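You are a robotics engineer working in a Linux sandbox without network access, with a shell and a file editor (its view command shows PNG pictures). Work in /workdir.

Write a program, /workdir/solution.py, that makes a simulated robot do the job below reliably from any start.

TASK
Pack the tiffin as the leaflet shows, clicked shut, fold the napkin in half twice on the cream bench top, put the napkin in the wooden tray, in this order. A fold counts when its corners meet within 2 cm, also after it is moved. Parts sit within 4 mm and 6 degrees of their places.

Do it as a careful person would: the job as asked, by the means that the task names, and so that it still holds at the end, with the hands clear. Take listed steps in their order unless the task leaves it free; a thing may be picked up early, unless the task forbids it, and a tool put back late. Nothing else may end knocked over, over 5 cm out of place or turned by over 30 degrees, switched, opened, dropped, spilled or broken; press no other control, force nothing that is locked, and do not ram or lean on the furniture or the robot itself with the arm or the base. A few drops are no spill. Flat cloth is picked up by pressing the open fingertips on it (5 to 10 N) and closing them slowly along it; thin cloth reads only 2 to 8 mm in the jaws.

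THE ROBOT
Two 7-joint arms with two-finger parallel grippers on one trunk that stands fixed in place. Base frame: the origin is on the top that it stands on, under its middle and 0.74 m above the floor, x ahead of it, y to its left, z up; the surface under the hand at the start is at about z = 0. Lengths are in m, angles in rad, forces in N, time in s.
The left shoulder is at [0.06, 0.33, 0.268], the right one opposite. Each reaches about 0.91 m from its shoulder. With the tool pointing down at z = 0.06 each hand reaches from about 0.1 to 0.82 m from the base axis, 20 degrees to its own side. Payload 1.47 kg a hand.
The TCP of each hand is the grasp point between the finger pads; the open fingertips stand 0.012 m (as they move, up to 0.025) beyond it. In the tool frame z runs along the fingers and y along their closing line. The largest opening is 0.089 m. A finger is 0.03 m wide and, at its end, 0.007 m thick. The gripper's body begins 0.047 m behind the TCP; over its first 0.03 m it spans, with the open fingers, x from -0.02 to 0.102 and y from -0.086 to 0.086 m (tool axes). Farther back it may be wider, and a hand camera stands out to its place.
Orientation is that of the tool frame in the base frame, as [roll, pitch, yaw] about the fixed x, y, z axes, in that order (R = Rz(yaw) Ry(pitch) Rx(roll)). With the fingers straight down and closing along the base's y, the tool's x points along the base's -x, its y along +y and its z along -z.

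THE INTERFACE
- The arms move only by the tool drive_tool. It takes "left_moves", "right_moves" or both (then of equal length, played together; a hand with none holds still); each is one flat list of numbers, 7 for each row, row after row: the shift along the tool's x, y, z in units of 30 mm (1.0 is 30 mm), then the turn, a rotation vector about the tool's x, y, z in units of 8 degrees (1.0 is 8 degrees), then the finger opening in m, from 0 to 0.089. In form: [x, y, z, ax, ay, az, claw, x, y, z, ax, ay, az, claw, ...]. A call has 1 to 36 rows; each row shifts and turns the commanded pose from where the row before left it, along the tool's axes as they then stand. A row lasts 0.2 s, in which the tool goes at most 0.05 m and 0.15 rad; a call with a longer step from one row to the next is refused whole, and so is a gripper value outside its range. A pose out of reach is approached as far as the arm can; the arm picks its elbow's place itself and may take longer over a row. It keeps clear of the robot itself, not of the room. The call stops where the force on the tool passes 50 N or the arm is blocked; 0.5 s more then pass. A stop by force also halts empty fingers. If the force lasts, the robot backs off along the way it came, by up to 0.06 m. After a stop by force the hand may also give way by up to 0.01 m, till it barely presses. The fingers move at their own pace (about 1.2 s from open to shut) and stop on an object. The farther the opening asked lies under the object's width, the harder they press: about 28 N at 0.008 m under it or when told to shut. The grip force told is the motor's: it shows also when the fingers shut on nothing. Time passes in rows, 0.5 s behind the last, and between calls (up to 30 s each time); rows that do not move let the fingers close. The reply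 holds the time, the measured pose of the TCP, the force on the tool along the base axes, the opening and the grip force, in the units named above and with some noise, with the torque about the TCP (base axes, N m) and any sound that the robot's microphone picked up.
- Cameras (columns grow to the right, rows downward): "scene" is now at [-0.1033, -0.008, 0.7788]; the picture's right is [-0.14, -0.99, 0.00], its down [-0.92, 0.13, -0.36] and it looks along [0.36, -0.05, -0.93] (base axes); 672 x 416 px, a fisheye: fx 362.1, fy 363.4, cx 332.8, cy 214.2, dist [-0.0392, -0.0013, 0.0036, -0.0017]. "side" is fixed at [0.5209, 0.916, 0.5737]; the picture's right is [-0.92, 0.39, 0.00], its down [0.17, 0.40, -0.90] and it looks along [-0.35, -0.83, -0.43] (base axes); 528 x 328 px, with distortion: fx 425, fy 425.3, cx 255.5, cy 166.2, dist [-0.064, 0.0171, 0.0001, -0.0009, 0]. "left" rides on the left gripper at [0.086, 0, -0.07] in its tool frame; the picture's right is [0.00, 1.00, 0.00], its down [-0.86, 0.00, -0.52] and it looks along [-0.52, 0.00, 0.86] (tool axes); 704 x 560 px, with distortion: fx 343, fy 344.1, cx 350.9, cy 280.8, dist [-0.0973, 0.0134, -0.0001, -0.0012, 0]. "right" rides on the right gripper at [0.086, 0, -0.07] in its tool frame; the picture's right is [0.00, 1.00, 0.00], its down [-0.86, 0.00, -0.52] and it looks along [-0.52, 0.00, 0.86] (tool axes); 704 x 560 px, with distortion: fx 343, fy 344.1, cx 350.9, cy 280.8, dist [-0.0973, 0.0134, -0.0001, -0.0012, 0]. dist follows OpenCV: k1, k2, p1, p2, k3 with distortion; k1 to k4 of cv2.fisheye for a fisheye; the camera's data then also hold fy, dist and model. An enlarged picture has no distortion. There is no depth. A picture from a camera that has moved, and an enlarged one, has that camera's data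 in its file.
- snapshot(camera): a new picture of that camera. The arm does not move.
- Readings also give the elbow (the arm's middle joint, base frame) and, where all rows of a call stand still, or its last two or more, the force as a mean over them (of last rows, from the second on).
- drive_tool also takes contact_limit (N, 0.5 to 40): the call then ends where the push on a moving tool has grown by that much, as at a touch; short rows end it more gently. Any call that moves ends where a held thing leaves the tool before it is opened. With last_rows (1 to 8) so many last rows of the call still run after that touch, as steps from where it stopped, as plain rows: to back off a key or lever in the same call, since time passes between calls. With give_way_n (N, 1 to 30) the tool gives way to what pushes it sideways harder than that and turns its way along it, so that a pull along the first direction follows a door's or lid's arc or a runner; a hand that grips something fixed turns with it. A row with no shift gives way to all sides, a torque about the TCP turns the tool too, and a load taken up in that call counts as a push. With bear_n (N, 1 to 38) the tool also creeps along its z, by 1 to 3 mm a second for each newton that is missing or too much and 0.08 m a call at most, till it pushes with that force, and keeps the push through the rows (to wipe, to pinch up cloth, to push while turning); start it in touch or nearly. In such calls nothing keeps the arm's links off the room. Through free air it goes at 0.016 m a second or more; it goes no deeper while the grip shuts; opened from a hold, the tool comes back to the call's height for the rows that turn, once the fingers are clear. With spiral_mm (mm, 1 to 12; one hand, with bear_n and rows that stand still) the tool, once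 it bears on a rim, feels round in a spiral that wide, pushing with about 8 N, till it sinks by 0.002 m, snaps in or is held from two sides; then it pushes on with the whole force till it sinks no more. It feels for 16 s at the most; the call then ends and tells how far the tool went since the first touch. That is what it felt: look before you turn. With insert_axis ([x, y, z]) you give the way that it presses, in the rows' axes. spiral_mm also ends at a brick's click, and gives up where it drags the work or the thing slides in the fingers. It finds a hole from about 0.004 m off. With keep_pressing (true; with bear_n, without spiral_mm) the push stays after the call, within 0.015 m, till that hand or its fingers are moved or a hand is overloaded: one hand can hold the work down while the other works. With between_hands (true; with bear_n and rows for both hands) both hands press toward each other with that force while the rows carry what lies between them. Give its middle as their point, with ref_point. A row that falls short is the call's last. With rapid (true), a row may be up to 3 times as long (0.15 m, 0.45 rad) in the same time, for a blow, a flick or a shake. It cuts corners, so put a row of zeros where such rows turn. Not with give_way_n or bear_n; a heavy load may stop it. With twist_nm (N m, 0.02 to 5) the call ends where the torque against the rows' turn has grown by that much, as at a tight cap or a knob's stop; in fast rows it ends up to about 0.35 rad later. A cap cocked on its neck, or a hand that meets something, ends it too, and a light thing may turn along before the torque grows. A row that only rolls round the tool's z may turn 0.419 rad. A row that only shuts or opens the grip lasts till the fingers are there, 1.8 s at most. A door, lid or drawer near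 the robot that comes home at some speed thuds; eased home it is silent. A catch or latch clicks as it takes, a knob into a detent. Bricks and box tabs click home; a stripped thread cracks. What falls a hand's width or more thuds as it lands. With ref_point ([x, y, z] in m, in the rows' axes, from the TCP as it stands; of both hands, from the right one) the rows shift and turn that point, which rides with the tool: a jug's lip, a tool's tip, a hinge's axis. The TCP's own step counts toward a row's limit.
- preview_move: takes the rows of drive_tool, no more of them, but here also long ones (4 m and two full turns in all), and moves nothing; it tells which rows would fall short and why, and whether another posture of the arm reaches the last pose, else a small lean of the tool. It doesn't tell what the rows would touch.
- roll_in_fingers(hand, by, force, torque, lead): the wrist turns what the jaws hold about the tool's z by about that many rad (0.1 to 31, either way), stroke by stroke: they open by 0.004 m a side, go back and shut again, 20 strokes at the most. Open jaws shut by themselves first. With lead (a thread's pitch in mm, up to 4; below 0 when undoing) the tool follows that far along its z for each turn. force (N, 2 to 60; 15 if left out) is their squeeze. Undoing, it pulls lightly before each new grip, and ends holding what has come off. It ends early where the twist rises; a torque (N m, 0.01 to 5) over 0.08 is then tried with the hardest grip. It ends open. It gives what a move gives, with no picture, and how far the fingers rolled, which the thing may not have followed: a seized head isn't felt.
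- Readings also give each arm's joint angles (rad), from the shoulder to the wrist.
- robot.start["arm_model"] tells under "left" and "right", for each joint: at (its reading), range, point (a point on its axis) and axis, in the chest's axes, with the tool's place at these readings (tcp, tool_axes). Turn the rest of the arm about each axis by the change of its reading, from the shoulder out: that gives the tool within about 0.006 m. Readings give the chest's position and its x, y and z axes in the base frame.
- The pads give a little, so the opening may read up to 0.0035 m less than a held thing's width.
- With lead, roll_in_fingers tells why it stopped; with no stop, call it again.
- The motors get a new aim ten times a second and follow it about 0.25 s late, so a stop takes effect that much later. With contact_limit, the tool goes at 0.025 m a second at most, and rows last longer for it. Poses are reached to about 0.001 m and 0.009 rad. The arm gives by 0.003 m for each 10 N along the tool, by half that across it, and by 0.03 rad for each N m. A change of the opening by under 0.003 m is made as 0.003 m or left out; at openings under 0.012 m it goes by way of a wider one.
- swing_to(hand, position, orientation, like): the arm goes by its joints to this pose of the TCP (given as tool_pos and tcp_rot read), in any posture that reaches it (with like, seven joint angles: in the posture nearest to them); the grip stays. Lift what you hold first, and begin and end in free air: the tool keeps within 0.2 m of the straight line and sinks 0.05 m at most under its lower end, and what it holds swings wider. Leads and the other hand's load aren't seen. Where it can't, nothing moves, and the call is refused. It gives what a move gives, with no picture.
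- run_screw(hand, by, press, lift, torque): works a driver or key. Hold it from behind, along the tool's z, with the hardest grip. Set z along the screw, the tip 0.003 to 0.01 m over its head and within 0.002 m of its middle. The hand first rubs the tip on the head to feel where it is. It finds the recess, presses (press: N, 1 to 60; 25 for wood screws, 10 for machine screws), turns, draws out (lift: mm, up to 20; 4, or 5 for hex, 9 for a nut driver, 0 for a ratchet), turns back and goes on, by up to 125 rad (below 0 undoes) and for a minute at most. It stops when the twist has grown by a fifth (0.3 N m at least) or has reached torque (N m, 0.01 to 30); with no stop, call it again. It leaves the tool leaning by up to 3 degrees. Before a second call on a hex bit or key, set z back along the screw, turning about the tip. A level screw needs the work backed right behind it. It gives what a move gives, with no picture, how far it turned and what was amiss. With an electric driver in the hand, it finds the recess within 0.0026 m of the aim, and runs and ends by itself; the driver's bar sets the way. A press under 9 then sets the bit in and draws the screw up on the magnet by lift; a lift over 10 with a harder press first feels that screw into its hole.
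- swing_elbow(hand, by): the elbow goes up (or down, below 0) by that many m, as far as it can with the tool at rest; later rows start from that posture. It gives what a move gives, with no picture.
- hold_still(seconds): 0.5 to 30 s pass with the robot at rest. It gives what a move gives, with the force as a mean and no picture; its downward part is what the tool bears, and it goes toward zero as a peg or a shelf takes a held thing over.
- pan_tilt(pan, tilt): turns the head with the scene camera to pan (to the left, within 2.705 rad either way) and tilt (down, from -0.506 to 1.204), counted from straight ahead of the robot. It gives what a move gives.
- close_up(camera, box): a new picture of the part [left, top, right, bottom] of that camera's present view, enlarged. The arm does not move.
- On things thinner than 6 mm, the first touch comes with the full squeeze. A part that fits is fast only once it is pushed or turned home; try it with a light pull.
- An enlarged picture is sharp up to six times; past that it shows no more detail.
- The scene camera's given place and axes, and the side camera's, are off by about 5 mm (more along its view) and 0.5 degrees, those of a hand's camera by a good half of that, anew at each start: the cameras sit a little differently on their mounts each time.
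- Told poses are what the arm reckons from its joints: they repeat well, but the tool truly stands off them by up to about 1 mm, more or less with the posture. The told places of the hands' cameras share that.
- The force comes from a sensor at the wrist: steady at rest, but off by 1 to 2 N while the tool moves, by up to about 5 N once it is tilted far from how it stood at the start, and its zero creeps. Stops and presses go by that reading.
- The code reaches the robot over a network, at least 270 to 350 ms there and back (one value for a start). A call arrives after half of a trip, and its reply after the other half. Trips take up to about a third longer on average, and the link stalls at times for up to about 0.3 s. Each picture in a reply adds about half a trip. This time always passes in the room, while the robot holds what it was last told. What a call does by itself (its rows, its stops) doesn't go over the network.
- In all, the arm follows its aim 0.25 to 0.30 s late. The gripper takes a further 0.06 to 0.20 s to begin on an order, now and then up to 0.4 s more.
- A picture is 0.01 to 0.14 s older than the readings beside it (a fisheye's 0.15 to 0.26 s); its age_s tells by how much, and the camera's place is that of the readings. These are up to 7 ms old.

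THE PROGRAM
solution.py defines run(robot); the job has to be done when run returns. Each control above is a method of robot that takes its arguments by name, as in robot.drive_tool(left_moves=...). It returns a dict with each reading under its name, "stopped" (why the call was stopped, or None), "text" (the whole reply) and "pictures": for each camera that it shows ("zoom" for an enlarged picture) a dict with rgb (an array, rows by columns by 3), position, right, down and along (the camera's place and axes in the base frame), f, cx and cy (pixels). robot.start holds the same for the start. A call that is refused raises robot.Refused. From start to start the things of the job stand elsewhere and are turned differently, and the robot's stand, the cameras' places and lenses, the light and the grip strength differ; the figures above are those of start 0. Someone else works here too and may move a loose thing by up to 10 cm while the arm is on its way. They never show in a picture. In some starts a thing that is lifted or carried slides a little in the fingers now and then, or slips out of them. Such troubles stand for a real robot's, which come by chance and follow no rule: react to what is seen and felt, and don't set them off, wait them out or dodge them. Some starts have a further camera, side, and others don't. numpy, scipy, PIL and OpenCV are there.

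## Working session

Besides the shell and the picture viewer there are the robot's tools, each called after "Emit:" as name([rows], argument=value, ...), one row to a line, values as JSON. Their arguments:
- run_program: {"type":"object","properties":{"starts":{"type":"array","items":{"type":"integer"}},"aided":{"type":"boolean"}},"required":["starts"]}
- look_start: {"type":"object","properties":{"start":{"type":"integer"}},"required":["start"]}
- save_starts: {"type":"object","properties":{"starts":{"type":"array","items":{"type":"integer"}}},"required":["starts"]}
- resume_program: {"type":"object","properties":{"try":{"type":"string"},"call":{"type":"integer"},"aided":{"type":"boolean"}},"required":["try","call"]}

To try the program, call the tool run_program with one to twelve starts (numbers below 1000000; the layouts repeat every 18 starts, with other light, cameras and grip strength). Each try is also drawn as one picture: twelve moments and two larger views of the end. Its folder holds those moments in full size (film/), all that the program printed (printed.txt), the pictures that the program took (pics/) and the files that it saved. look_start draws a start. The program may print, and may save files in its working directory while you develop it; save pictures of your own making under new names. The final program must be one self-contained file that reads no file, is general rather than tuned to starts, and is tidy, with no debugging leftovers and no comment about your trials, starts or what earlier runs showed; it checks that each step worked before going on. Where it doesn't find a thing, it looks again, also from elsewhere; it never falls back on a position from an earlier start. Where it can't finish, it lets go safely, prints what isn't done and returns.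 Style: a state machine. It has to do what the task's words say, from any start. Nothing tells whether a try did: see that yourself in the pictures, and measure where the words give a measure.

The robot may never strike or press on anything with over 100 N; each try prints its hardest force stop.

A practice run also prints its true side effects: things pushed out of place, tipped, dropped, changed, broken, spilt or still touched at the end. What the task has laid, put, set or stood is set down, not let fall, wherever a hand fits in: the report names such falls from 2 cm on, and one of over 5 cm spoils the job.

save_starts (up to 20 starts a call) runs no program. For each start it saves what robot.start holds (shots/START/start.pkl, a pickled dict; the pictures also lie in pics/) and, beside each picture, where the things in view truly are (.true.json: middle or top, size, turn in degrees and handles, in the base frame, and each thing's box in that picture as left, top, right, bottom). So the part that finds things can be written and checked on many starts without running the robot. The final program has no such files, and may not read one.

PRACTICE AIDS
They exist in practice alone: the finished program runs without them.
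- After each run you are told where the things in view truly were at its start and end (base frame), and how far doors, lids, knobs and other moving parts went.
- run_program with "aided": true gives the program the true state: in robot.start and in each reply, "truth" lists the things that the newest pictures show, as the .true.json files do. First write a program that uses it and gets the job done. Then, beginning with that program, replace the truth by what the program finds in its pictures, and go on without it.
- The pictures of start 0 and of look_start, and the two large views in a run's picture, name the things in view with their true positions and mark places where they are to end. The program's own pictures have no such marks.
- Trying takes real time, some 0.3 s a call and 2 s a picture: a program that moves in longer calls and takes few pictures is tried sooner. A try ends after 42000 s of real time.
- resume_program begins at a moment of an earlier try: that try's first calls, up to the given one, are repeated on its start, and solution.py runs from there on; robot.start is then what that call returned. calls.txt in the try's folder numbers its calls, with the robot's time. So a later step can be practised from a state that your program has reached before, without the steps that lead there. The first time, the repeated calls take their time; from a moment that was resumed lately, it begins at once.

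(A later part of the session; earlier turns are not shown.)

```bash
cd /workdir && cat src/10_base.py src/30_move.py
```

```text
"""Packs the tiffin, folds the napkin twice and puts it in the tray.

Every thing is found in the robot's own pictures by fitting a model of its
outline. Arm moves are planned against a model of the robot and of what was
seen. The job is a state machine; each state checks its result before the
next one starts. Lengths are in m, angles in rad, poses are 4 x 4 matrices.
"""
from contextlib import suppress
from dataclasses import dataclass, replace
from functools import cached_property, partial
from itertools import islice, product

import cv2
import numpy as np
from scipy.spatial import KDTree
from scipy.spatial.transform import Rotation

DEG = np.pi / 180
X, Y, Z = np.eye(3)


class Setback(Exception):
    """A step did not work out and may be tried again."""


class FellShort(Setback):
    """An arm did not get to where it was sent."""


class Slipped(Setback):
    """The held thing is no longer in the fingers."""


# ---------------------------------------------------------------- geometry
# These functions take single values or whole arrays of them.

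def norm(vectors):
    return np.sqrt(np.einsum('...i,...i', vectors, vectors))


def unit(vectors):
    return vectors / (norm(vectors)[..., None] + 1e-12)


def vector(x, y, z=0.0):
    return np.stack(np.broadcast_arrays(x, y, z), -1).astype(float)


def towards(yaw):
    return vector(np.cos(yaw), np.sin(yaw))


def heading(direction):
    return np.arctan2(direction[..., 1], direction[..., 0])


def wrap(angle):
    return (angle + np.pi) % (2 * np.pi) - np.pi


def shift(offset):
    offset = np.asarray(offset, float)
    frame = np.tile(np.eye(4), offset.shape[:-1] + (1, 1))
    frame[..., :offset.shape[-1], 3] = offset
    return frame


def turn(axis, angle):
    cross = np.zeros(np.shape(axis)[:-1] + (4, 4))
    cross[..., [2, 0, 1], [1, 2, 0]], cross[..., [1, 2, 0], [2, 0, 1]] = axis, -axis
    angle = np.asarray(angle)[..., None, None]
    return np.eye(4) + np.sin(angle) * cross + (1 - np.cos(angle)) * (cross @ cross)


def spin(rotation_vector):
    return turn(unit(rotation_vector), norm(rotation_vector))


def spin_of(frame):
    return Rotation.from_matrix(frame[..., :3, :3].reshape(-1, 3, 3)).as_rotvec().reshape(frame.shape[:-2] + (3,))


def pose(position, axes):
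    frame = shift(position)
    frame[:3, :3] = axes
    return frame


def upright(position, yaw):
    return shift(position) @ turn(Z, yaw)


def place_of(frame):
    return frame[..., :3, 3].copy()


def yaw_of(frame):
    return heading(frame[..., :3, 0])


def turn_of(frame):
    return shift(-place_of(frame)) @ frame


def inverse(frame):
    return turn_of(frame).swapaxes(-1, -2) @ shift(-place_of(frame))


def apply(frame, points):
    points = np.asarray(points, float) @ frame[..., :3, :3].swapaxes(-1, -2)
    return points + (place_of(frame)[..., None, :] if points.ndim == frame.ndim else place_of(frame))


def raised(frame, height):
    return shift(vector(0, 0, height)) @ frame


def apart(first, second):
    return norm(place_of(first) - place_of(second))


def blend(first, last, share):
    step = inverse(first) @ last
    return first @ shift(share * place_of(step)) @ spin(share * spin_of(step))


def pointing(yaw, pitch=0.0):
    """Fingers down, camera on the yaw side; with pitch the fingers lean to that side."""
    return turn(Z, yaw) @ turn(X, np.pi) @ turn(Y, pitch)


def finger_length(width):
    """How far the fingertips stand beyond the TCP at this opening."""
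    return 0.0255 - 2.6 * (width - 0.018) ** 2


def by_tips(frame, width):
    """The tool pose that has the middle of its fingertips in this frame."""
    return frame @ shift(vector(0, 0, -finger_length(width)))

# ------------------------------------------------------------------ moving

OPEN = 0.089
CAMERA = np.array([0.086, 0.0, -0.07])
CAMERA_PITCH = 31 * DEG
GIVE = np.array([0.00015, 0.00015, 0.0003])    # of the arm, for each newton
SPRAWL = 0.00012    # how far each newton of a downward push drives the tool away from the shoulder
POSTURES = (0, 0), (1, 0), (-1, 0), (0, 1), (0, -1)
REST = {name: shift((0.42, y, 0.56)) @ pointing(0, 30 * DEG) for name, y in (('left', 0.44), ('right', -0.335))}

# Bodies are filled with balls: rows of x, y, z and radius.
NOBODY = np.array([[0, 0, 9.0, 0]])
MAST = np.array([[0, 0, 0.03, 0.055], [0, 0, 0.08, 0.04], [0.055, 0, 0.085, 0.03]]
                + [[-0.22 * (z - 0.08), 0, z, 0.025] for z in np.arange(0.12, 0.7, 0.04)])
PALM = np.array([[0, y, -0.071, 0.024] for y in (-0.03, 0, 0.03)]
                + [[0, y, -0.1, 0.03] for y in (-0.023, 0.023)]
                + [[0, y, -0.132, 0.036] for y in (-0.015, 0.015)]
                + [[0.088, 0, -0.073, 0.021], [0.058, 0, -0.1, 0.013], [-0.045, 0, -0.1, 0.018],
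                   [-0.045, 0, -0.125, 0.018], [0, 0, -0.17, 0.043], [0, 0, -0.21, 0.046], [0, 0, -0.255, 0.05]])
KNUCKLES = np.array([[0, y, -0.06, 0.016] for y in (-0.072, 0.072)])


def hand_balls(width):
    tip, half = finger_length(width), width / 2
    finger = [[x, half + 0.0035, tip - 0.0035, 0.0035] for x in (-0.006, 0.006)]
    finger += [[x, half + 0.005, tip - back, 0.005] for x in (-0.01, 0, 0.01) for back in (0.014, 0.024)]
    finger += [[x, half + 0.007, tip - 0.038, 0.008] for x in (-0.008, 0.008)]
    finger += [[0, half + 0.012, tip - 0.058, 0.015], [0, 0.8 * half + 0.03, tip - 0.07, 0.014],
               [0, 0.6 * half + 0.046, tip - 0.082, 0.014]]
    return np.vstack([finger, np.array(finger) * [1, -1, 1, 1], PALM])


def balls_at(centres, radii):
    return np.concatenate([centres, np.broadcast_to(radii, centres.shape[:-1])[..., None]], -1)


def moved_balls(frame, balls):
    return balls_at(apply(frame, balls[:, :3]), balls[:, 3])


def joined(*bodies):
    return np.concatenate(bodies, -2)


def ball_gap(first, second):
    a, b = first[..., :3], second[..., :3]
    squares = norm(a)[..., None] ** 2 + norm(b)[..., None, :] ** 2 - 2 * a @ b.swapaxes(-1, -2)
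    return (np.sqrt(abs(squares)) - first[..., 3:] - second[..., None, :, 3]).min((-1, -2))


def in_pieces(ways, step, angle):
    """Ways, which are lists of poses, cut alike into short, straight pieces."""
    ways = [np.broadcast_arrays(*way) for way in ways]
    fine = [[way[0]] for way in ways]
    for goals in list(zip(*ways))[1:]:
        starts = [way[-1] for way in fine]
        count = max(max(apart(a, b).max() / step, norm(spin_of(inverse(a) @ b)).max() / angle)
                    for a, b in zip(starts, goals))
        for way, start, goal in zip(fine, starts, goals):
            way += [blend(start, goal, share) for share in np.linspace(0, 1, int(count) + 2)[1:]]
    return fine


def choices(*values):
    """Every combination of the values, as one flat array for each of them."""
    return [some.ravel() for some in np.meshgrid(*values, indexing='ij')]


def best_of(gaps, merits, complaint):
    """The number of the choice with the most merit among those that have clearance."""
    if not (gaps > 0).any():
        raise Setback(complaint)
    return np.where(gaps > 0, merits, -np.inf).argmax()


def outside(aside, above):
    """The distance from a body's side and top taken together, below 0 inside it."""
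    return np.hypot(np.maximum(aside, 0), np.maximum(above, 0)) + np.minimum(np.maximum(aside, above), 0)


def local(frame, points):
    return np.moveaxis(apply(inverse(frame), points), -1, 0)


def as_moves(rows):
    """Each arm's rows of (pose, opening) in the robot's own form."""
    moves = {}
    for arm, some in rows.items():
        goals = np.array([arm.aim] + [goal for goal, _ in some])
        steps = inverse(goals[:-1]) @ goals[1:]
        moves[arm.name + '_moves'] = np.c_[place_of(steps) / 0.03, spin_of(steps) / (8 * DEG),
                                           [opening for _, opening in some]]
    return moves


def tube(top, outer, inner=-1, height=9):
    """An upright tube by the middle of its top, its radii and its height."""
    return *top, outer, inner, top[2] - height


class Room:
    """What the arms must keep clear of: the bench, upright tubes, the tray, the leaflet and the walls."""

    def __init__(self):
        self.tubes = {'stands': [tube((0, 0, 0.012), 0.056), tube((0.06, 0.33, 0.012), 0.065),
                                 tube((0.06, -0.33, 0.012), 0.065)]}
        self.leaflet = self.tray = self.board = None
        self.front, self.right = 0.62, -0.44

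    def gaps(self, points, ignore=()):
        gaps = [self.front - points[..., 0], points[..., 1] - self.right]
        for x, y, top, outer, inner, foot in sum((self.tubes[name] for name in self.tubes if name not in ignore), []):
            away, z = np.hypot(points[..., 0] - x, points[..., 1] - y), points[..., 2]
            gaps.append(outside(np.maximum(away - outer, inner - away), np.maximum(z - top, foot - z)))
        if self.tray is not None and 'tray' not in ignore:
            x, y, z = local(self.tray, points)
            beyond = outside(abs(x) - TRAY_HALF, abs(y) - TRAY_HALF)
            gaps.append(outside(np.maximum(beyond, -beyond - TRAY_WALL), z - TRAY_TOP))
        if self.leaflet is not None:
            x, y, z = local(self.leaflet, points)
            before = z * np.sin(LEAFLET_LEAN) - x * np.cos(LEAFLET_LEAN)
            gaps.append(np.max([before, abs(y) - LEAFLET_HALF, z - LEAFLET_TOP], axis=0))
        return np.min(gaps, axis=0)

    def gap(self, balls, ignore=()):
        over_bench = np.where(balls[..., 3] < 0.012, 1.0, balls[..., 2] - BOARD_TOP)
        return (np.minimum(self.gaps(balls[..., :3], ignore), over_bench) - balls[..., 3]).min(-1)

    def off_board(self, balls):
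        """Whether all these balls keep out of the board."""
        x, y, z = local(self.board, balls[..., :3])
        beside = outside(abs(x) - BOARD_HALF[0], abs(y) - BOARD_HALF[1]) > balls[..., 3] + 0.002
        return (beside | (z > BOARD_TOP + balls[..., 3] - 0.001)).all(-1)

    def on_ground(self, point):
        """The point set down on the board or on the bench."""
        on_board = self.board is not None and (abs(local(self.board, point)[:2]) < BOARD_HALF).all()
        return vector(point[0], point[1], BOARD_TOP * on_board)

    def free_top(self, points, ignore=()):
        """How far points on the bench lie from everything that stands on it."""
        gaps = [self.gaps(points * [1, 1, 0], ignore)]
        for name, frame, half in (('tray', self.tray, (TRAY_HALF, TRAY_HALF)), ('board', self.board, BOARD_HALF)):
            if frame is not None and name not in ignore:
                x, y, _ = local(frame, points)
                gaps.append(outside(abs(x) - half[0], abs(y) - half[1]))
        return np.min(gaps, axis=0)


class Arm:
    """One arm: its kinematics, its newest readings and the pose that it was last told."""

    def __init__(self, name, start):
        model, chest = start['arm_model'][name], np.array(start['chest position'])
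        self.name = name
        self.at, self.limits = np.array(model['at']), np.array(model['range']) + [0.1, -0.1]
        self.pivots, self.axes = np.array(model['point']) + chest, unit(np.array(model['axis']))
        self.tool = pose(model['tcp'] + chest, Rotation.from_matrix(np.array(model['tool_axes']).T).as_matrix())
        self.shoulder, self.sense = self.pivots[0], np.sign(self.axes[0, 2])
        self.read(start)
        self.aim, self.opening = self.pose, min(self.width, OPEN)
        self.load = np.zeros((0, 4))

    def read(self, reply):
        value = {key[len(self.name) + 1:]: reply[key] for key in reply if key.startswith(self.name + '_')}
        self.pose = pose(value['tool_pos'], Rotation.from_euler('xyz', value['tcp_rot']).as_matrix())
        self.joints, self.force = np.array(value['joint angles']), np.array(value['force'])
        self.width, self.torque = value['grip_width'], np.array(value['torque'])

    def chain(self, joints):
        """The tool pose, and a point and the direction of each joint's axis."""
        turns = turn(self.axes, joints - self.at)
        turns[..., :3, 3] = self.pivots - np.einsum('...ij,...j', turns[..., :3, :3], self.pivots)
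        for i in range(1, 7):
            turns[..., i, :, :] = turns[..., i - 1, :, :] @ turns[..., i, :, :]
        pivots, axes = (np.einsum('...ij,...j', turns[..., :3, :3], some) for some in (self.pivots, self.axes))
        return turns[..., 6, :, :] @ self.tool, pivots + place_of(turns), axes

    def solve(self, goals, seeds):
        """Joint angles near the seeds for a row of goals, and which of them reach their goal."""
        joints, missed, busy = seeds.copy(), np.ones(len(seeds)), np.arange(len(seeds))
        for _ in range(30):
            tool, pivots, axes = self.chain(joints[busy])
            error = np.c_[place_of(goals[busy]) - place_of(tool), 0.3 * spin_of(goals[busy] @ inverse(tool))]
            effects = np.concatenate([np.cross(axes, place_of(tool)[:, None] - pivots), 0.3 * axes], -1)
            weights = np.linalg.solve(effects.swapaxes(1, 2) @ effects + 1e-4 * np.eye(6), error[..., None])
            step = (effects @ weights)[..., 0]
            size, missed[busy] = abs(step).max(1), norm(error)
            joints[busy] = np.clip(joints[busy] + step / np.maximum(1, 2 * size[:, None]), *self.limits.T)
            busy = busy[size > 0.004]
            if not len(busy):
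                break
        return joints, missed < 0.002

    def seeds(self, goals, swing=0, twist=0):
        """Rough joint angles for a row of goals, with the elbow swung aside or the wrist twisted over."""
        wrists = apply(goals, -0.2 * Z) - self.shoulder
        near = (norm(wrists[:, :2]) < 0.27)[:, None]
        if twist:
            seeds = np.where(near, [0, 0, 0, 2.6, 2.6 * twist, -0.5, 0], [0, 0.3, 0, 2.0, 2.8 * twist, -1.1, 0])
        else:
            seeds = np.where(near, [0, -0.5, 0.9 * swing, 2.6, 0, 1.1, 0], [0, 0, 0.6 * swing, 2.0, 0, 1.1, 0])
        seeds[:, 0] = self.sense * heading(wrists) - seeds[:, 2]
        seeds[:, 6] = np.clip(self.sense * yaw_of(inverse(self.chain(seeds)[0]) @ goals), -2.8, 2.8)
        return seeds

    def leeway(self, joints):
        """How far the arm is from a joint's limit and from being stretched straight, as a clearance."""
        spare = np.minimum(joints - self.limits[:, 0], self.limits[:, 1] - joints).min(-1)
        return 0.003 + 0.1 * np.minimum(spare, 0.5 * np.maximum(joints[..., 3] - 0.55, 0))

    def balls(self, joints, width):
        """Balls for the column, the upper arm, the forearm, the open knuckles, and the hand with its load."""
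        tool, pivots, axes = self.chain(joints)
        (shoulder, bend, elbow, wrist), axes = np.moveaxis(pivots, -2, 0)[1:5], np.moveaxis(axes, -2, 0)
        forward, inward = axes[4] * np.sign((axes[4] * (wrist - elbow)).sum(-1, keepdims=True)), self.sense * axes[1]
        column = [shoulder * [1, 1, 0] + z * Z for z in (0.03, 0.08, 0.13, 0.18, 0.23)]
        column += [shoulder + side * inward for side in (-0.04, 0, 0.05, 0.095)]
        upper = [shoulder + share * (bend - shoulder) + side * inward
                 for share, side in ((0.2, 0.095), (0.4, 0.07), (0.5, 0), (0.7, 0), (0.9, 0))]
        upper += [elbow + side * axes[3] for side in (-0.035, 0.035)]
        fore = [wrist - back * forward for back in (0.14, 0.2, 0.26)]
        fore += [wrist - back * forward + side * axes[5] for back in (0, 0.07) for side in (-0.035, 0.035)]
        return (balls_at(np.stack(column, -2), 0.051), balls_at(np.stack(upper, -2), [0.052] * 5 + [0.06] * 2),
                balls_at(np.stack(fore, -2), 0.05), moved_balls(tool, KNUCKLES),
                moved_balls(tool, np.vstack([hand_balls(width), self.load])))

    def body(self, joints=None, width=None):
        return joined(*(self.balls(self.joints, self.width) if joints is None else self.balls(joints, width)))


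class Mover:
    """Plans and makes the moves of both arms."""

    def __init__(self, robot):
        self.robot = robot
        self.arms = self.left, self.right = Arm('left', robot.start), Arm('right', robot.start)
        self.room = Room()
        self.resting = {arm: self.plan(arm, [REST[arm.name]], OPEN, partner=NOBODY)[1][0] for arm in self.arms}
        self.room.right = min(self.room.right, self.right.body()[:, 1].min() - 0.08)
        self.heard = ''

    def call(self, control, **arguments):
        try:
            reply = getattr(self.robot, control)(**arguments)
        except self.robot.Refused as refusal:
            raise Setback(f'{control} was refused: {refusal}') from None
        for arm in self.arms:
            if arm.name + '_tool_pos' in reply:
                arm.read(reply)
        self.heard += ' '.join(line for line in reply['text'].splitlines() if line.startswith('heard'))
        return reply

    def other(self, arm):
        return self.right if arm is self.left else self.left

    def gap(self, arm, joints, width, ignore, partner):
        """The least clearance of the arm in these postures; its hand may come closer than its links."""
        column, upper, fore, knuckles, hand = arm.balls(joints, width)
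        links, wide = joined(upper, fore), joined(knuckles, hand)
        return np.min([self.room.gap(hand, ignore), self.room.gap(links) - 0.01,
                       ball_gap(wide, joined(column, upper)) - 0.02, ball_gap(wide, MAST) - 0.012,
                       ball_gap(links, MAST) - 0.015, ball_gap(fore, column) + 0.01,
                       ball_gap(joined(column, links, wide), partner) - 0.02], axis=0)

    def trace(self, arm, way, width, ignore=(), partner=None, posture=None):
        """Follows a way whose poses are rows of choices. Gives each choice's clearance and joint angles."""
        way = np.array([goals if goals.ndim == 3 else goals[None] for goals in way])
        partner = self.other(arm).body() if partner is None else partner
        partner = np.broadcast_to(partner, way.shape[:2] + partner.shape[-2:])
        best, traces = np.full(way.shape[1], -1.0), np.zeros(way.shape[:2] + (7,))
        cramped = (norm(apply(way, -0.2 * Z)[..., :2] - arm.shoulder[:2]) < 0.25).any(0)
        for swing, twist in POSTURES[:5 if posture is None else 1]:
            gaps, joints = np.where((best < 0.015) & (cramped | (not twist)), 1.0, -1.0), np.zeros_like(traces)
            joints[-1] = arm.seeds(way[0], swing, twist) if posture is None else posture
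            for i, goals in enumerate(way):
                live = gaps > np.maximum(best, 0)
                if not live.any():
                    break
                joints[i, live], reached = arm.solve(goals[live], joints[i - 1, live])
                found = np.where(reached, self.gap(arm, joints[i, live], width, ignore, partner[i, live]), -1)
                gaps[live] = np.min([gaps[live], found, arm.leeway(joints[i, live])], axis=0)
            better = gaps > np.where(best > 0, best + 0.003 + 0.005 * abs(twist), 0)
            best[better], traces[:, better] = gaps[better], joints[:, better]
        return best, traces

    def plan(self, arm, way, width, ignore=(), partner=None, posture=None):
        """For each choice of way: its clearance, below 0 where there is none, and the posture to begin in."""
        gaps, traces = self.trace(arm, in_pieces([way], 0.08, 0.5)[0], width, ignore, partner, posture)
        return gaps, traces[0]

    def plan_both(self, ways, width, ignore=()):
        """The same for both arms moving side by side."""
        left_way, right_way = map(np.array, in_pieces(ways, 0.1, 0.6))
        gaps, left = self.trace(self.left, left_way, width, ignore, NOBODY)
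        live, right = gaps > 0, np.zeros_like(left)
        both, right[:, live] = self.trace(self.right, right_way[:, live], width, ignore,
                                          self.left.body(left[:, live], width))
        gaps[live] = np.minimum(gaps[live], both)
        return gaps, np.stack([left[0], right[0]], 1)

    def choose(self, ways, width, merits, ignore=(), clearance=0.0, favour=0.05):
        """The arm that can go all these ways while the other rests, its best choice and the posture to begin in."""
        plans = [[self.plan(arm, way, width, ignore, other.body(self.resting[other], OPEN)) for way in ways]
                 for arm, other in zip(self.arms, self.arms[::-1])]
        gaps = np.array([np.min([gaps for gaps, _ in some], axis=0) for some in plans]) - clearance
        if not (gaps > 0).any():
            return None
        strain = np.array([sum(abs(postures[:, 4]) for _, postures in some) for some in plans])
        merits = merits + np.minimum(gaps, 0.015) - 0.003 * strain + [[favour], [0]]
        which, best = divmod(np.where(gaps > 0, merits, -np.inf).argmax(), gaps.shape[1])
        return self.arms[which], best, plans[which][0][1][best]

    def rows(self, rows, **options):
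        """Plays rows of (pose, opening) for one arm or both. Tells whether a touch ended them."""
        moves = as_moves(rows)
        stopped = None
        for first in range(0, len(next(iter(moves.values()))), 36):
            part = {key: some[first:first + 36].ravel().tolist() for key, some in moves.items()}
            stopped = self.call('drive_tool', **part, **options)['stopped']
            for arm, some in rows.items():
                arm.aim, arm.opening = some[:first + 36][-1]
            if stopped:
                break
        missed = any(apart(arm.pose, arm.aim) > 0.014 + 0.0005 * norm(arm.force) for arm in rows)
        for arm in rows:
            if stopped or 'bear_n' in options or apart(arm.pose, arm.aim) > 0.003 + 0.001 * norm(arm.force):
                arm.aim = shift(-0.0003 * arm.force) @ arm.pose
        return self.judge(stopped, missed and 'bear_n' not in options, options)

    @staticmethod
    def judge(stopped, missed, options=()):
        if stopped and 'left the tool' in stopped:
            raise Slipped('it slipped out of the fingers')
        if stopped and ('spiral_mm' in options or 'contact_limit' in options and 'force' in stopped):
            return True
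        if stopped or missed:
            raise FellShort(f'a move fell short ({stopped or "out of reach"})')
        return False

    def drive(self, ways, step=0.035, **options):
        """Moves one arm or both in straight lines through their goals, side by side."""
        fine = in_pieces([[arm.aim, *way] for arm, way in ways.items()], step, 0.12)
        return self.rows({arm: [(goal, arm.opening) for goal in way[1:]] for arm, way in zip(ways, fine)}, **options)

    def go(self, arm, *goals, **options):
        return self.drive({arm: goals}, **options)

    def lift(self, arm, height, **options):
        return self.go(arm, raised(arm.aim, height), **options)

    def feel(self, arm, goal, force=4, step=0.002):
        """Creeps to the goal. Tells whether the hand touched something on the way."""
        return self.go(arm, goal, step=step, contact_limit=force)

    def push(self, arm):
        """Pushes straight down, ever harder till something clicks, and eases off. Tells whether it clicked."""
        self.heard, start = '', arm.pose
        inward = unit((arm.shoulder - place_of(start)) * [1, 1, 0])
        for wanted in (6, 13, 20, 27, 33, 38, 42, 44, 44):
            more = wanted - arm.force[2]
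            step = (arm.force * GIVE + place_of(start) - place_of(arm.pose)) * [1, 1, 0] + more * (SPRAWL * inward - GIVE * Z)
            self.rows({arm: [(shift(step) @ arm.aim, arm.opening)] * 2})
            self.note('push', wanted, np.round(arm.force, 1), np.round(1000 * (place_of(arm.pose) - place_of(start)), 1), self.heard)
            if self.heard or arm.pose[2, 3] < start[2, 3] - 0.012:
                break
        with suppress(Slipped):
            self.rows({arm: [(blend(arm.aim, start, share), arm.opening) for share in (0.3, 0.6, 1, 1)]})
        return bool(self.heard)

    def line_up(self, arm, goal):
        """Takes out what the tool still stands aside of the goal."""
        for _ in range(3):
            aside = (place_of(goal) - place_of(arm.pose))[:2]
            if norm(aside) > 0.0006:
                self.rows({arm: [(shift(0.8 * aside) @ arm.aim, arm.opening)] * 3})

    def grip(self, arm, opening):
        if opening != arm.opening:
            self.rows({arm: [(arm.aim, opening)] * 2})

    def swing(self, arm, goal, joints, splits=2):
        """Moves by the joints, in halves if the whole is refused. Tells whether the robot agreed to it."""
        angles = Rotation.from_matrix(goal[:3, :3]).as_euler('xyz')
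        try:
            reply = self.call('swing_to', hand=arm.name, position=goal[:3, 3].tolist(),
                              orientation=angles.tolist(), like=joints.tolist())
        except Setback:
            half = (arm.joints + joints) / 2
            return splits > 0 and all(self.swing(arm, *stop, splits - 1)
                                      for stop in ((arm.chain(half)[0], half), (goal, joints)))
        missed = apart(arm.pose, goal) > 0.01
        arm.aim = arm.pose if missed or reply['stopped'] else goal
        self.judge(reply['stopped'], missed)
        return True

    def swing_stops(self, arm, first, last, margin, ignore):
        """The postures that split a swing into pieces that keep near their lines; None if it isn't clear."""
        count = int(abs(last - first).max() / 0.07) + 3
        way = np.linspace(first, last, count)
        gaps, ramp = self.gap(arm, way, arm.opening, ignore, self.other(arm).body()), 0.002 * np.arange(count) - 0.004
        ends = np.minimum(gaps[[0, -1]], 0)
        if (gaps < np.minimum(np.minimum(ends[0] + ramp, ends[1] + ramp[::-1]), margin))[1:-1].any():
            return None
        tools = place_of(arm.chain(way)[0])
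        bulge = norm(np.cross(tools - tools[0], unit(tools[-1] - tools[0]))).max()
        sag = min(tools[0, 2], tools[-1, 2]) - tools[:, 2].min()
        return list(np.linspace(first, last, int(max(bulge / 0.12, sag / 0.03)) + 2)[1:])

    def routes(self, arm, goal, joints, ignore, ceiling):
        """Clear ways to the goal, the plainest first: how far to rise, the postures to swing to, how far to sink."""
        heights, partner = np.array([0, 0.05, 0.1, 0.16, 0.24]), self.other(arm).body()
        ends = []
        for frame, posture in ((arm.pose, arm.joints), (goal, joints)):
            postures, reached = arm.solve(raised(frame, heights), np.tile(posture, (5, 1)))
            clear = reached & (self.gap(arm, postures, arm.opening, ignore, partner) > -0.005)
            clear = (clear & (frame[2, 3] + heights < ceiling)) | (heights == 0)
            ends.append(list(zip(heights, postures[np.logical_and.accumulate(clear)])))
        pairs = sorted(product(*ends), key=lambda pair: pair[0][0] + pair[1][0])
        detours = np.random.default_rng(0).normal(size=(40, 7)) * np.linspace(0.15, 0.7, 40)[:, None]
        for margin, asides in ((0.02, [None]), (0.01, [None]), (0.01, detours), (0.002, [None])):
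            for aside, ((rise, first), (drop, last)) in product(asides, pairs[::1 if len(asides) == 1 else 4]):
                vias = [] if aside is None else [np.clip((first + last) / 2 + aside, *arm.limits.T)]
                legs = [self.swing_stops(arm, a, b, margin, ignore) for a, b in zip([first] + vias, vias + [last])]
                if None not in legs:
                    yield rise, sum(legs, []), drop

    def travel(self, arm, goal, joints=None, ignore=()):
        """Swings to the goal through free air, by another way where one is refused."""
        if joints is None:
            (gap,), (joints,) = self.plan(arm, [goal], arm.opening, ignore)
            if gap <= 0:
                raise Setback('a pose is out of reach')
        ceiling = max(arm.pose[2, 3], goal[2, 3]) + 0.25
        for tried in range(6):
            route = next(islice(self.routes(arm, goal, joints, ignore, ceiling), tried * tried, None), None)
            if route is None:
                break
            rise, postures, drop = route
            goals = [arm.chain(posture)[0] for posture in postures[:-1]] + [raised(goal, drop)]
            with suppress(FellShort):
                if rise:
                    self.lift(arm, rise)
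                if all(self.swing(arm, *stop) for stop in zip(goals, postures)):
                    return self.go(arm, goal) if drop else None
        if self.plan(arm, [arm.aim, goal], arm.opening, ignore, posture=arm.joints)[0][0] <= 0:
            raise Setback('there is no clear way for the arm')
        return self.go(arm, goal)

    def rest(self, arm):
        if apart(arm.pose, REST[arm.name]) > 0.01:
            self.travel(arm, REST[arm.name], self.resting[arm])


def viewing(point, yaw, distance, lean):
    """The tool pose whose camera stands on the yaw side of the point and looks at it, leaning so far."""
    eye = upright(point, yaw) @ shift(vector(distance * np.sin(lean), 0, distance * np.cos(lean)))
    return eye @ pointing(0, CAMERA_PITCH - lean - 13 * DEG) @ shift(-CAMERA)
```

```bash
cd /workdir && cat dev/t64.py dev/fake.py dev/off.py dev/t63.py dev/mont.py dev/ed.py; cat src/35_eyes.py src/45_gingham.py
```

```text
# offline: kinematic check of folds and stow in a layout, room from the truth with a parked tiffin
import sys,os,pickle; S=int(sys.argv[1]); EXTRA=sys.argv[2:]; sys.argv=[sys.argv[0],str(S)]
src=open('/workdir/dev/fake.py').read(); exec(src[:src.index('rb = Fake')]); os.chdir('/workdir')
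for e in EXTRA: exec(e,G)
globals().update(G); rb=Fake(); job=Job(rb); f=job.folder; m=job.mover; t={k['name']:k for k in rb.truth}
room_from_truth(m.room,t); b=m.room.board; del m.room.tubes['carrier']; m.room.tubes['tiffin']=[tube(apply(b,(0.04,0.04,0.195)),0.075)]
out=[]; f.note=m.note=lambda tag,*a: out.append(str(a).replace(' ','').replace('array','').replace('np.int64','')) if tag=='site' else None; f.sight=lambda arm,c,o:c
try:
    site,merit=max((f.best_site(s,G['SPREAD']) for s in SIDES),key=lambda r:r[1]); out.append(f'spread{mm(site[:2,3])}{round(yaw_of(site)/DEG)}'); f.middle=apply(site,0.12*X)
    pair=[Corner(site@c,('red','red'),1) for c in CORNERS]; assert f.first_fold(pair),'no room for fold 1'
    job.eyes.aim(m.left if apply(f.hem,SIDE/4*X)[1]>0.08 else m.right,apply(f.hem,SIDE/4*X),0.41)
    f.sense=-1; f.second_fold(); job.eyes.aim(m.left if f.quarter[1,3]>0.08 else m.right,place_of(f.quarter),0.33); f.face_tray(); f.stow(CREASE_DEPTH)
except (Setback,AssertionError) as e: out.append('FAIL '+str(e))
print(S,*out)
# kinematic stand-in for the robot: python3 fake.py START [RUN] runs ../solution.py's run() without physics
import sys, pickle, glob, json, os, time, numpy as np
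from scipy.spatial.transform import Rotation
S = int(sys.argv[1]); os.makedirs(f'/tmp/fk/{int(sys.argv[2]) if len(sys.argv) > 2 else 0:03d}_start{S}', exist_ok=True)
os.chdir(f'/tmp/fk/{int(sys.argv[2]) if len(sys.argv) > 2 else 0:03d}_start{S}')
G = {}; exec(compile(open('/workdir/solution.py').read(), 'solution.py', 'exec'), G)
class Fake:
    class Refused(Exception): pass
    def __init__(self, edits={}):
        self.start = pickle.load(open(f'/workdir/shots/{S % 18}/start.pkl', 'rb')); self.pics = self.start['pictures']; t = {}
        for f in glob.glob(f'/workdir/shots/{S % 18}/pics/*.true.json'):
            for k in json.load(open(f))['things']: t[k['name']] = k
        for n, d in edits.items(): t[n].update(d)
        self.start['truth'] = self.truth = list(t.values()); self.arms = {n: G['Arm'](n, self.start) for n in ('left', 'right')}; self.t = 0; self.n = 0
    def reply(self, stopped=None, pics={}):
        r = dict(stopped=stopped, text='', pictures=pics, time_s=self.t, truth=self.truth); self.n += 1
        for n, a in self.arms.items():
            r.update({n + '_tool_pos': a.aim[:3, 3].tolist(), n + '_tcp_rot': Rotation.from_matrix(a.aim[:3, :3]).as_euler('xyz').tolist(), n + '_joint angles': a.joints.tolist(), n + '_force': [0, 0, 0], n + '_torque': [0, 0, 0], n + '_grip_width': max(a.opening, 0.002)})
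        return r
    def drive_tool(self, **k):
        for n, a in self.arms.items():
            for row in np.reshape(k.get(n + '_moves', []), (-1, 7)):
                if np.linalg.norm(row[:3]) * 0.03 > 0.05 or np.linalg.norm(row[3:6]) * 8 * np.pi / 180 > 0.15 or not 0 <= row[6] <= 0.089: raise self.Refused(f'row {row}')
                a.aim = a.aim @ G['shift'](row[:3] * 0.03) @ G['spin'](row[3:6] * 8 * np.pi / 180); a.opening = row[6]
                j, ok = a.solve(a.aim[None], a.joints[None]); a.joints = j[0]; self.t += 0.2
                if not ok[0]:
                    import inspect; who = [f'{q.function}:{q.lineno}' for q in inspect.stack() if q.function in ('trail', 'second_fold', 'release', 'pinch', 'slide', 'stow', 'travel', 'reach_for', 'pack')][0]
                    if who not in self.__dict__.setdefault('told', []): self.told.append(who); print(f'[miss {n} {who} {np.round(a.aim[:3, 3], 2)} {np.round(a.joints, 1)}]', end=' ')
        return self.reply('force on the tool changed' if 'contact_limit' in k else None)
    def swing_to(self, hand, position, orientation, like):
        a = self.arms[hand]; a.aim = G['pose'](position, Rotation.from_euler('xyz', orientation).as_matrix()); a.joints = np.array(like); self.t += 3
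        return self.reply()
    def snapshot(self, camera): return self.reply(pics={camera: self.pics[camera]})
    def close_up(self, camera, box): return self.reply(pics={'zoom': self.pics[camera]})
    def __getattr__(self, name): return lambda **k: self.reply()
rb = Fake(eval(sys.argv[3]) if len(sys.argv) > 3 else {}); t0 = time.time(); G['run'](rb); print(f'\n[fake: {rb.n} calls, {rb.t:.0f} s robot, {time.time() - t0:.0f} s cpu]')
import sys; sys.path.insert(0,'dev')
from lib import *
from tools import load
import glob, json
np.set_printoptions(precision=3,suppress=True,linewidth=200)
mm=lambda x:np.round(np.array(x)*1000).astype(int).tolist()
own=pose([0.086,0,-0.07],np.array([[0,1,0],[-0.857,0,-0.515],[-0.515,0,0.857]]).T)
def view(path):
    c=load(path); cam=pose(c['position'],np.array([c[k] for k in ('right','down','along')]).T); tool=cam@inverse(own)
    v=View(c,tool,np.zeros(6),np.zeros((0,4)),np.zeros((0,4))); v.white=bench_colour(v); return v
def zooms(run): return sorted(glob.glob(f'runs/{run}/pics/*zoom.png'))
def heap(run):
    z=zooms(run); n=[int(p[-12:-9]) for p in z]
    return z[[i for i in range(8,len(n)) if n[i]-n[i-1]>=12][0]]
def aim_point(v):
    d=v.camera[:3,2]; c=v.picture; r=v.camera[:3,:3]@np.array([(v.rgb.shape[1]/2-c['cx'])/c['f'],(v.rgb.shape[0]/2-c['cy'])/c['f'],1]); return v.eye-r*v.eye[2]/r[2]
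def top(v,g):
    return v.flattened(g.grid)[0].astype(np.uint8).copy()
def px(g,p): return tuple(int(x) for x in (np.array(p)[:2]-g.grid[0,0,:2])/0.0015)
from off import *
tiles=[]
for spec in sys.argv[2:]:
    d,n=spec.split('/'); v=view(f'runs/{d}/pics/{n}_zoom.png' if 0 else [z for z in zooms(d) if n+'_zoom' in z][0]); g=Gingham(v,aim_point(v),0.27); m=g.cloth().mean(0); g=Gingham(v,m,0.19); size=int(sys.argv[1])
    im=cv2.resize(top(v,g),(size,size),interpolation=cv2.INTER_CUBIC); cv2.putText(im,spec,(5,20),0,0.6,(0,0,0),2); tiles.append(im)
cols=min(len(tiles),1600//size); tiles+=[0*tiles[0]]*(-len(tiles)%cols)
cv2.imwrite('v/a.png',np.vstack([np.hstack(tiles[i:i+cols]) for i in range(0,len(tiles),cols)])[...,::-1])
import sys,cv2,numpy as np,glob
# usage: mont.py out cols size [rot] files...
out=sys.argv[1]; cols=int(sys.argv[2]); size=int(sys.argv[3]); fs=sys.argv[4:]
rot=False
if fs[0]=='rot': rot=True; fs=fs[1:]
ims=[]
for f in fs:
    i=cv2.imread(f)
    if rot: i=i[::-1,::-1].copy()
    k=size/max(i.shape[:2]); i=cv2.resize(i,None,fx=k,fy=k,interpolation=cv2.INTER_AREA if k<1 else cv2.INTER_CUBIC)
    cv2.putText(i,f.split('/')[-1][:-4],(3,14),0,0.5,(0,255,0),1)
    ims.append(i)
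H=max(i.shape[0] for i in ims); W=max(i.shape[1] for i in ims)
ims=[cv2.copyMakeBorder(i,0,H-i.shape[0],0,W-i.shape[1],0) for i in ims]
while len(ims)%cols: ims.append(np.zeros_like(ims[0]))
cv2.imwrite(out,np.vstack([np.hstack(ims[r:r+cols]) for r in range(0,len(ims),cols)]))
def sub(path, old, new, count=1):
    s = open(path).read(); assert old in s, (path, old); open(path, 'w').write(s.replace(old, new, count))
def cut(path, a, b, new):
    s = open(path).read(); i = s.index(a); j = s.index(b, i) if b else len(s); open(path, 'w').write(s[:i] + new + s[j:])
B, V, H, M, EY, F, T, G, S, P, N = ('/workdir/src/' + n + '.py' for n in '10_base 20_see 25_shapes 30_move 35_eyes 40_find 42_things 45_gingham 50_scout 55_pack 60_napkin'.split())

def bench_colour(view):
    """The colour of the brighter, nearly colourless half of the picture."""
    colours = view.rgb[::4, ::4].reshape(-1, 3).astype(float)
    colours = colours[colours.min(1) > 0.6 * colours.max(1)]
    return np.median(colours[colours.sum(1) >= np.median(colours.sum(1))], axis=0)


class Eyes:
    """Takes pictures, and knows how each camera sits on its mount and tints what it sees."""

    def __init__(self, mover):
        self.mover = mover
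        self.mounts = {name: np.zeros(6) for name in ('left', 'right', 'scene')}
        self.whites = {}
        self.plain = {name: self.view(name, mover.robot.start['pictures'][name]) for name in ('left', 'right')}

    def carrier(self, camera):
        return {'left': self.mover.left.pose, 'right': self.mover.right.pose, 'scene': np.eye(4)}[camera]

    def view(self, camera, picture):
        arms = self.mover.left, self.mover.right
        cover = [MAST[:3]] + [arm.body()[:-len(arm.load) or None] for arm in arms]
        load = np.vstack([moved_balls(arm.pose, arm.load) for arm in arms])
        view = View(picture, self.carrier(camera), self.mounts[camera], np.vstack(cover), load)
        view.white = self.whites.setdefault(camera, bench_colour(view))
        return view

    def look(self, camera):
        self.plain[camera] = self.view(camera, self.mover.call('snapshot', camera=camera)['pictures'][camera])
        return self.plain[camera]

    def close_up(self, camera, point, radius):
        """An enlarged picture of the ball around this point."""
        plain = self.plain[camera]
        point = apply(plain.carrier @ inverse(self.carrier(camera)), point)
        size = np.array(plain.rgb.shape[1::-1])
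        half = np.clip(radius * plain.scale(point), 45, size.min() / 2 - 1)
        middle = np.clip(plain.project(point), half, size - half)
        box = [int(value) for value in (*(middle - half), *(middle + half))]
        return self.view(camera, self.mover.call('close_up', camera=camera, box=box)['pictures']['zoom'])

    def aim(self, arm, point, distance=0.3, lean=10 * DEG, yaw=None):
        """Brings the hand's camera over the point, and the other arm out of the way."""
        self.mover.rest(self.mover.other(arm))
        yaw = yaw_of(arm.pose) if yaw is None else yaw
        farther, aside = choices((0, 0.06, 0.12), np.arange(-180, 180, 20) * DEG)
        goals = viewing(point, yaw + aside, distance + farther, lean)
        gaps, postures = self.mover.plan(arm, [goals], arm.opening)
        ranked = np.argsort(0.01 * abs(aside) + 0.2 * farther - np.minimum(gaps, 0.02))
        for best in ranked[gaps[ranked] > 0][:12:3]:
            with suppress(Setback):
                return self.mover.travel(arm, goals[best], postures[best])
        raise Setback('the camera cannot get there')

    def look_at(self, arm, point, radius, *manner, **more):
        self.aim(arm, point, *manner, **more)
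        return self.close_up(arm.name, point, radius)


# ------------------------------------------------------- seeing the napkin

SIDE = 0.30
PERIOD, STRIPE = 0.0311, 0.0105
FIRST_STRIPE = {'red': 0.0, 'white': 0.0202}
HEMS = list(product(FIRST_STRIPE, repeat=2))
MIDWAY = (0.115, 0.001), (0.001, 0.115)    # squares halfway along the edges that run off a hem's two corners


def disc(size):
    return cv2.getStructuringElement(cv2.MORPH_ELLIPSE, (size, size))


def stripes_in(image, white):
    """1 on narrow bands that are redder than what lies around them, else 0, whatever the shade."""
    red, green, blue = np.moveaxis(np.log(cv2.GaussianBlur(image, (0, 0), 0.7) / white + 0.08), -1, 0)
    redness = np.maximum(red - green - np.maximum(green - blue, 0), -0.05).astype(np.float32)
    ground = cv2.morphologyEx(cv2.GaussianBlur(redness, (0, 0), 1.5), cv2.MORPH_OPEN, disc(19))
    return np.clip((redness - cv2.blur(np.minimum(ground, 0.06), (9, 9)) - 0.045) / 0.06, 0, 1)


def on_stripe(distance, hem):
    return abs((distance - FIRST_STRIPE[hem] + PERIOD / 2) % PERIOD - PERIOD / 2) < STRIPE / 2


def corner_pattern(x, y, hems, size=0.062, margin=0.034, outside=0.25):
    """The napkin's corner, lying in the quarter of positive x and y: stripes 1, white and bench below 0."""
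    near = (x < size) & (y < size) & (x > -margin) & (y > -margin)
    cloth = np.where(on_stripe(x, hems[0]) | on_stripe(y, hems[1]), 1.0, -1.0)
    return near * np.where((x > 0) & (y > 0), cloth, -outside)


@dataclass
class Corner:
    """A corner of the napkin: its hems run along the pose's x and y; hems tells the colour of each."""
    pose: np.ndarray
    hems: tuple
    score: float

    def opposite(self):
        """The corner across the napkin from this one."""
        hems = tuple('red' if hem == 'white' else 'white' for hem in self.hems)
        return Corner(self.pose @ upright((SIDE, SIDE), np.pi), hems, 0)

    def precedes(self, other):
        """Whether the other one can be the next corner along this one's y."""
        x, y, _ = local(self.pose, place_of(other.pose))
        askew = wrap(yaw_of(other.pose) - yaw_of(self.pose) + np.pi / 2)
        return (self.hems[0] == other.hems[1] and self.hems[1] != other.hems[0]
                and y > 0.1 and np.hypot(x, y) < SIDE + 0.015 and abs(askew) < 1.6)


class Gingham:
    """The napkin's stripes as seen from above."""

    def __init__(self, view, centre, reach, height=0.002):
        self.grid = level_grid(centre - reach, centre + reach, height, 0.0015)
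        image, seen = view.flattened(self.grid)
        self.values, self.seen = (stripes_in(image, view.white) * seen).astype(np.float32), seen.astype(np.float32)

    def at(self, points, image=None):
        image = self.values if image is None else image
        return sample(image, (points[..., :2] - self.grid[0, 0, :2]) / 0.0015)

    def mask(self):
        stripes = cv2.morphologyEx((self.values > 0.5).astype(np.uint8), cv2.MORPH_OPEN, np.ones((2, 2)))
        filled = cv2.morphologyEx(stripes, cv2.MORPH_CLOSE, disc(21))
        _, labels, stats, _ = cv2.connectedComponentsWithStats(filled)
        return labels == 1 + stats[1:, cv2.CC_STAT_AREA].argmax() if len(stats) > 1 else filled > 0

    def cloth(self):
        """The points that the napkin covers."""
        return self.grid[self.mask()]

    def rim(self, depth):
        """Points all round the napkin, so far inside its outline."""
        inner = cv2.distanceTransform(self.mask().astype(np.uint8), cv2.DIST_L2, 5) * 0.0015 > depth
        pixels = np.vstack(cv2.findContours(inner.astype(np.uint8), cv2.RETR_EXTERNAL, cv2.CHAIN_APPROX_NONE)[0])
        return self.grid[pixels[::6, 0, 1], pixels[::6, 0, 0]] * [1, 1, 0]

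    def box(self, frame):
        """The smallest rectangle around the napkin, turned about like this frame: its pose and its size."""
        cloth = self.cloth()
        if len(cloth) < 3000:
            raise Setback('the napkin is not to be seen')
        frames = frame @ turn(Z, np.arange(-30, 30.1, 0.5) * DEG)
        ends = np.quantile(apply(inverse(frames), cloth[::3])[..., :2], (0.002, 0.998), axis=1)
        best = (ends[1] - ends[0]).prod(1).argmin()
        middle = apply(frames[best], vector(*ends[:, best].mean(0)))
        return upright((*middle[:2], cloth[0, 2]), yaw_of(frames[best])), ends[1, best] - ends[0, best]

    def slide(self, frame, own, weights, reach, swing):
        """The pose near this one at which the weighted points gather the most, and that sum."""
        shifts = level_grid((-reach, -reach), (reach * 1.01, reach * 1.01), 0, reach / 3).reshape(-1, 1, 3)
        frames = frame @ turn(Z, np.linspace(-swing, swing, 7))
        scores = self.at(apply(frames, own)[:, None] + shifts) @ weights
        turned, shifted = np.unravel_index(scores.argmax(), scores.shape)
        return shift(shifts[shifted, 0]) @ frames[turned], scores.max()

    def settle(self, frame, hems):
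        """The corner that fits best near this pose. Its score is 1 for a flat corner on a bare top."""
        own = level_grid((-0.034, -0.034), (0.062, 0.062), 0, 0.0013).reshape(-1, 3)
        weights, seen = corner_pattern(own[:, 0], own[:, 1], hems), self.at(apply(frame, own), self.seen) > 0.5
        parts = [seen & part for part in (weights == 1, weights == -1, (own[:, :2] < -0.003).any(1))]
        weights = sum(factor * part / max(part.sum(), 600) for factor, part in zip((1, -1, -2), parts))
        frame, score = self.slide(frame, own, weights, 0.003, 4 * DEG)
        return Corner(frame, hems, score)

    def face(self, frame, hems, origin=(0.001, 0.001), reach=0.014):
        """The top layer's corner near this pose, by a square of its stripes alone; scored by the least flat patch."""
        own = level_grid(origin, np.add(origin, 0.055), 0, 0.0013).reshape(-1, 3)
        signs = corner_pattern(own[:, 0], own[:, 1], hems, size=1)
        own = own - own.mean(0)
        frame = frame @ shift(np.add(origin, 0.0275))
        for reach, swing in ((reach, 12 * DEG), (0.004, 3 * DEG), (0.0015, 1 * DEG)):
            frame = self.slide(frame, own, signs - signs.mean(), reach, swing)[0]
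        values, patches = self.at(apply(frame, own)), (own[:, :2] > 0) @ [1, 2]
        score = min(values[(patches == i) & (signs > 0)].mean() - values[(patches == i) & (signs < 0)].mean()
                    for i in range(4))
        return Corner(frame @ shift(-np.add(origin, 0.0275)), hems, score)

    def overhang(self, corner):
        """How far the lower layers stand out beyond the two hems of this corner."""
        x, y, _ = local(corner.pose, self.cloth())
        return np.array([-np.sort(np.r_[one[abs(other - 0.025) < 0.04], [0.05] * 8])[7] for one, other in ((x, y), (y, x))])

    def pairs(self):
        """The corners that can be the two ends of a hem."""
        return [(first, second) for first, second in product(self.corners, repeat=2) if first.precedes(second)]

    @cached_property
    def corners(self):
        """The corners that lie flat and free, the clearest first."""
        found = [self.settle(frame, hems) for hems in HEMS
                 for _, frame in find_pattern(self.values, self.grid, partial(corner_pattern, hems=hems), 0.088,
                                              np.arange(0, 360, 6) * DEG, count=5)]
        kept = []
        for corner in sorted(found, key=lambda corner: -corner.score):
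            if corner.score > 0.65 and all(apart(corner.pose, other.pose) > 0.05 for other in kept):
                kept.append(corner)
        return kept
```

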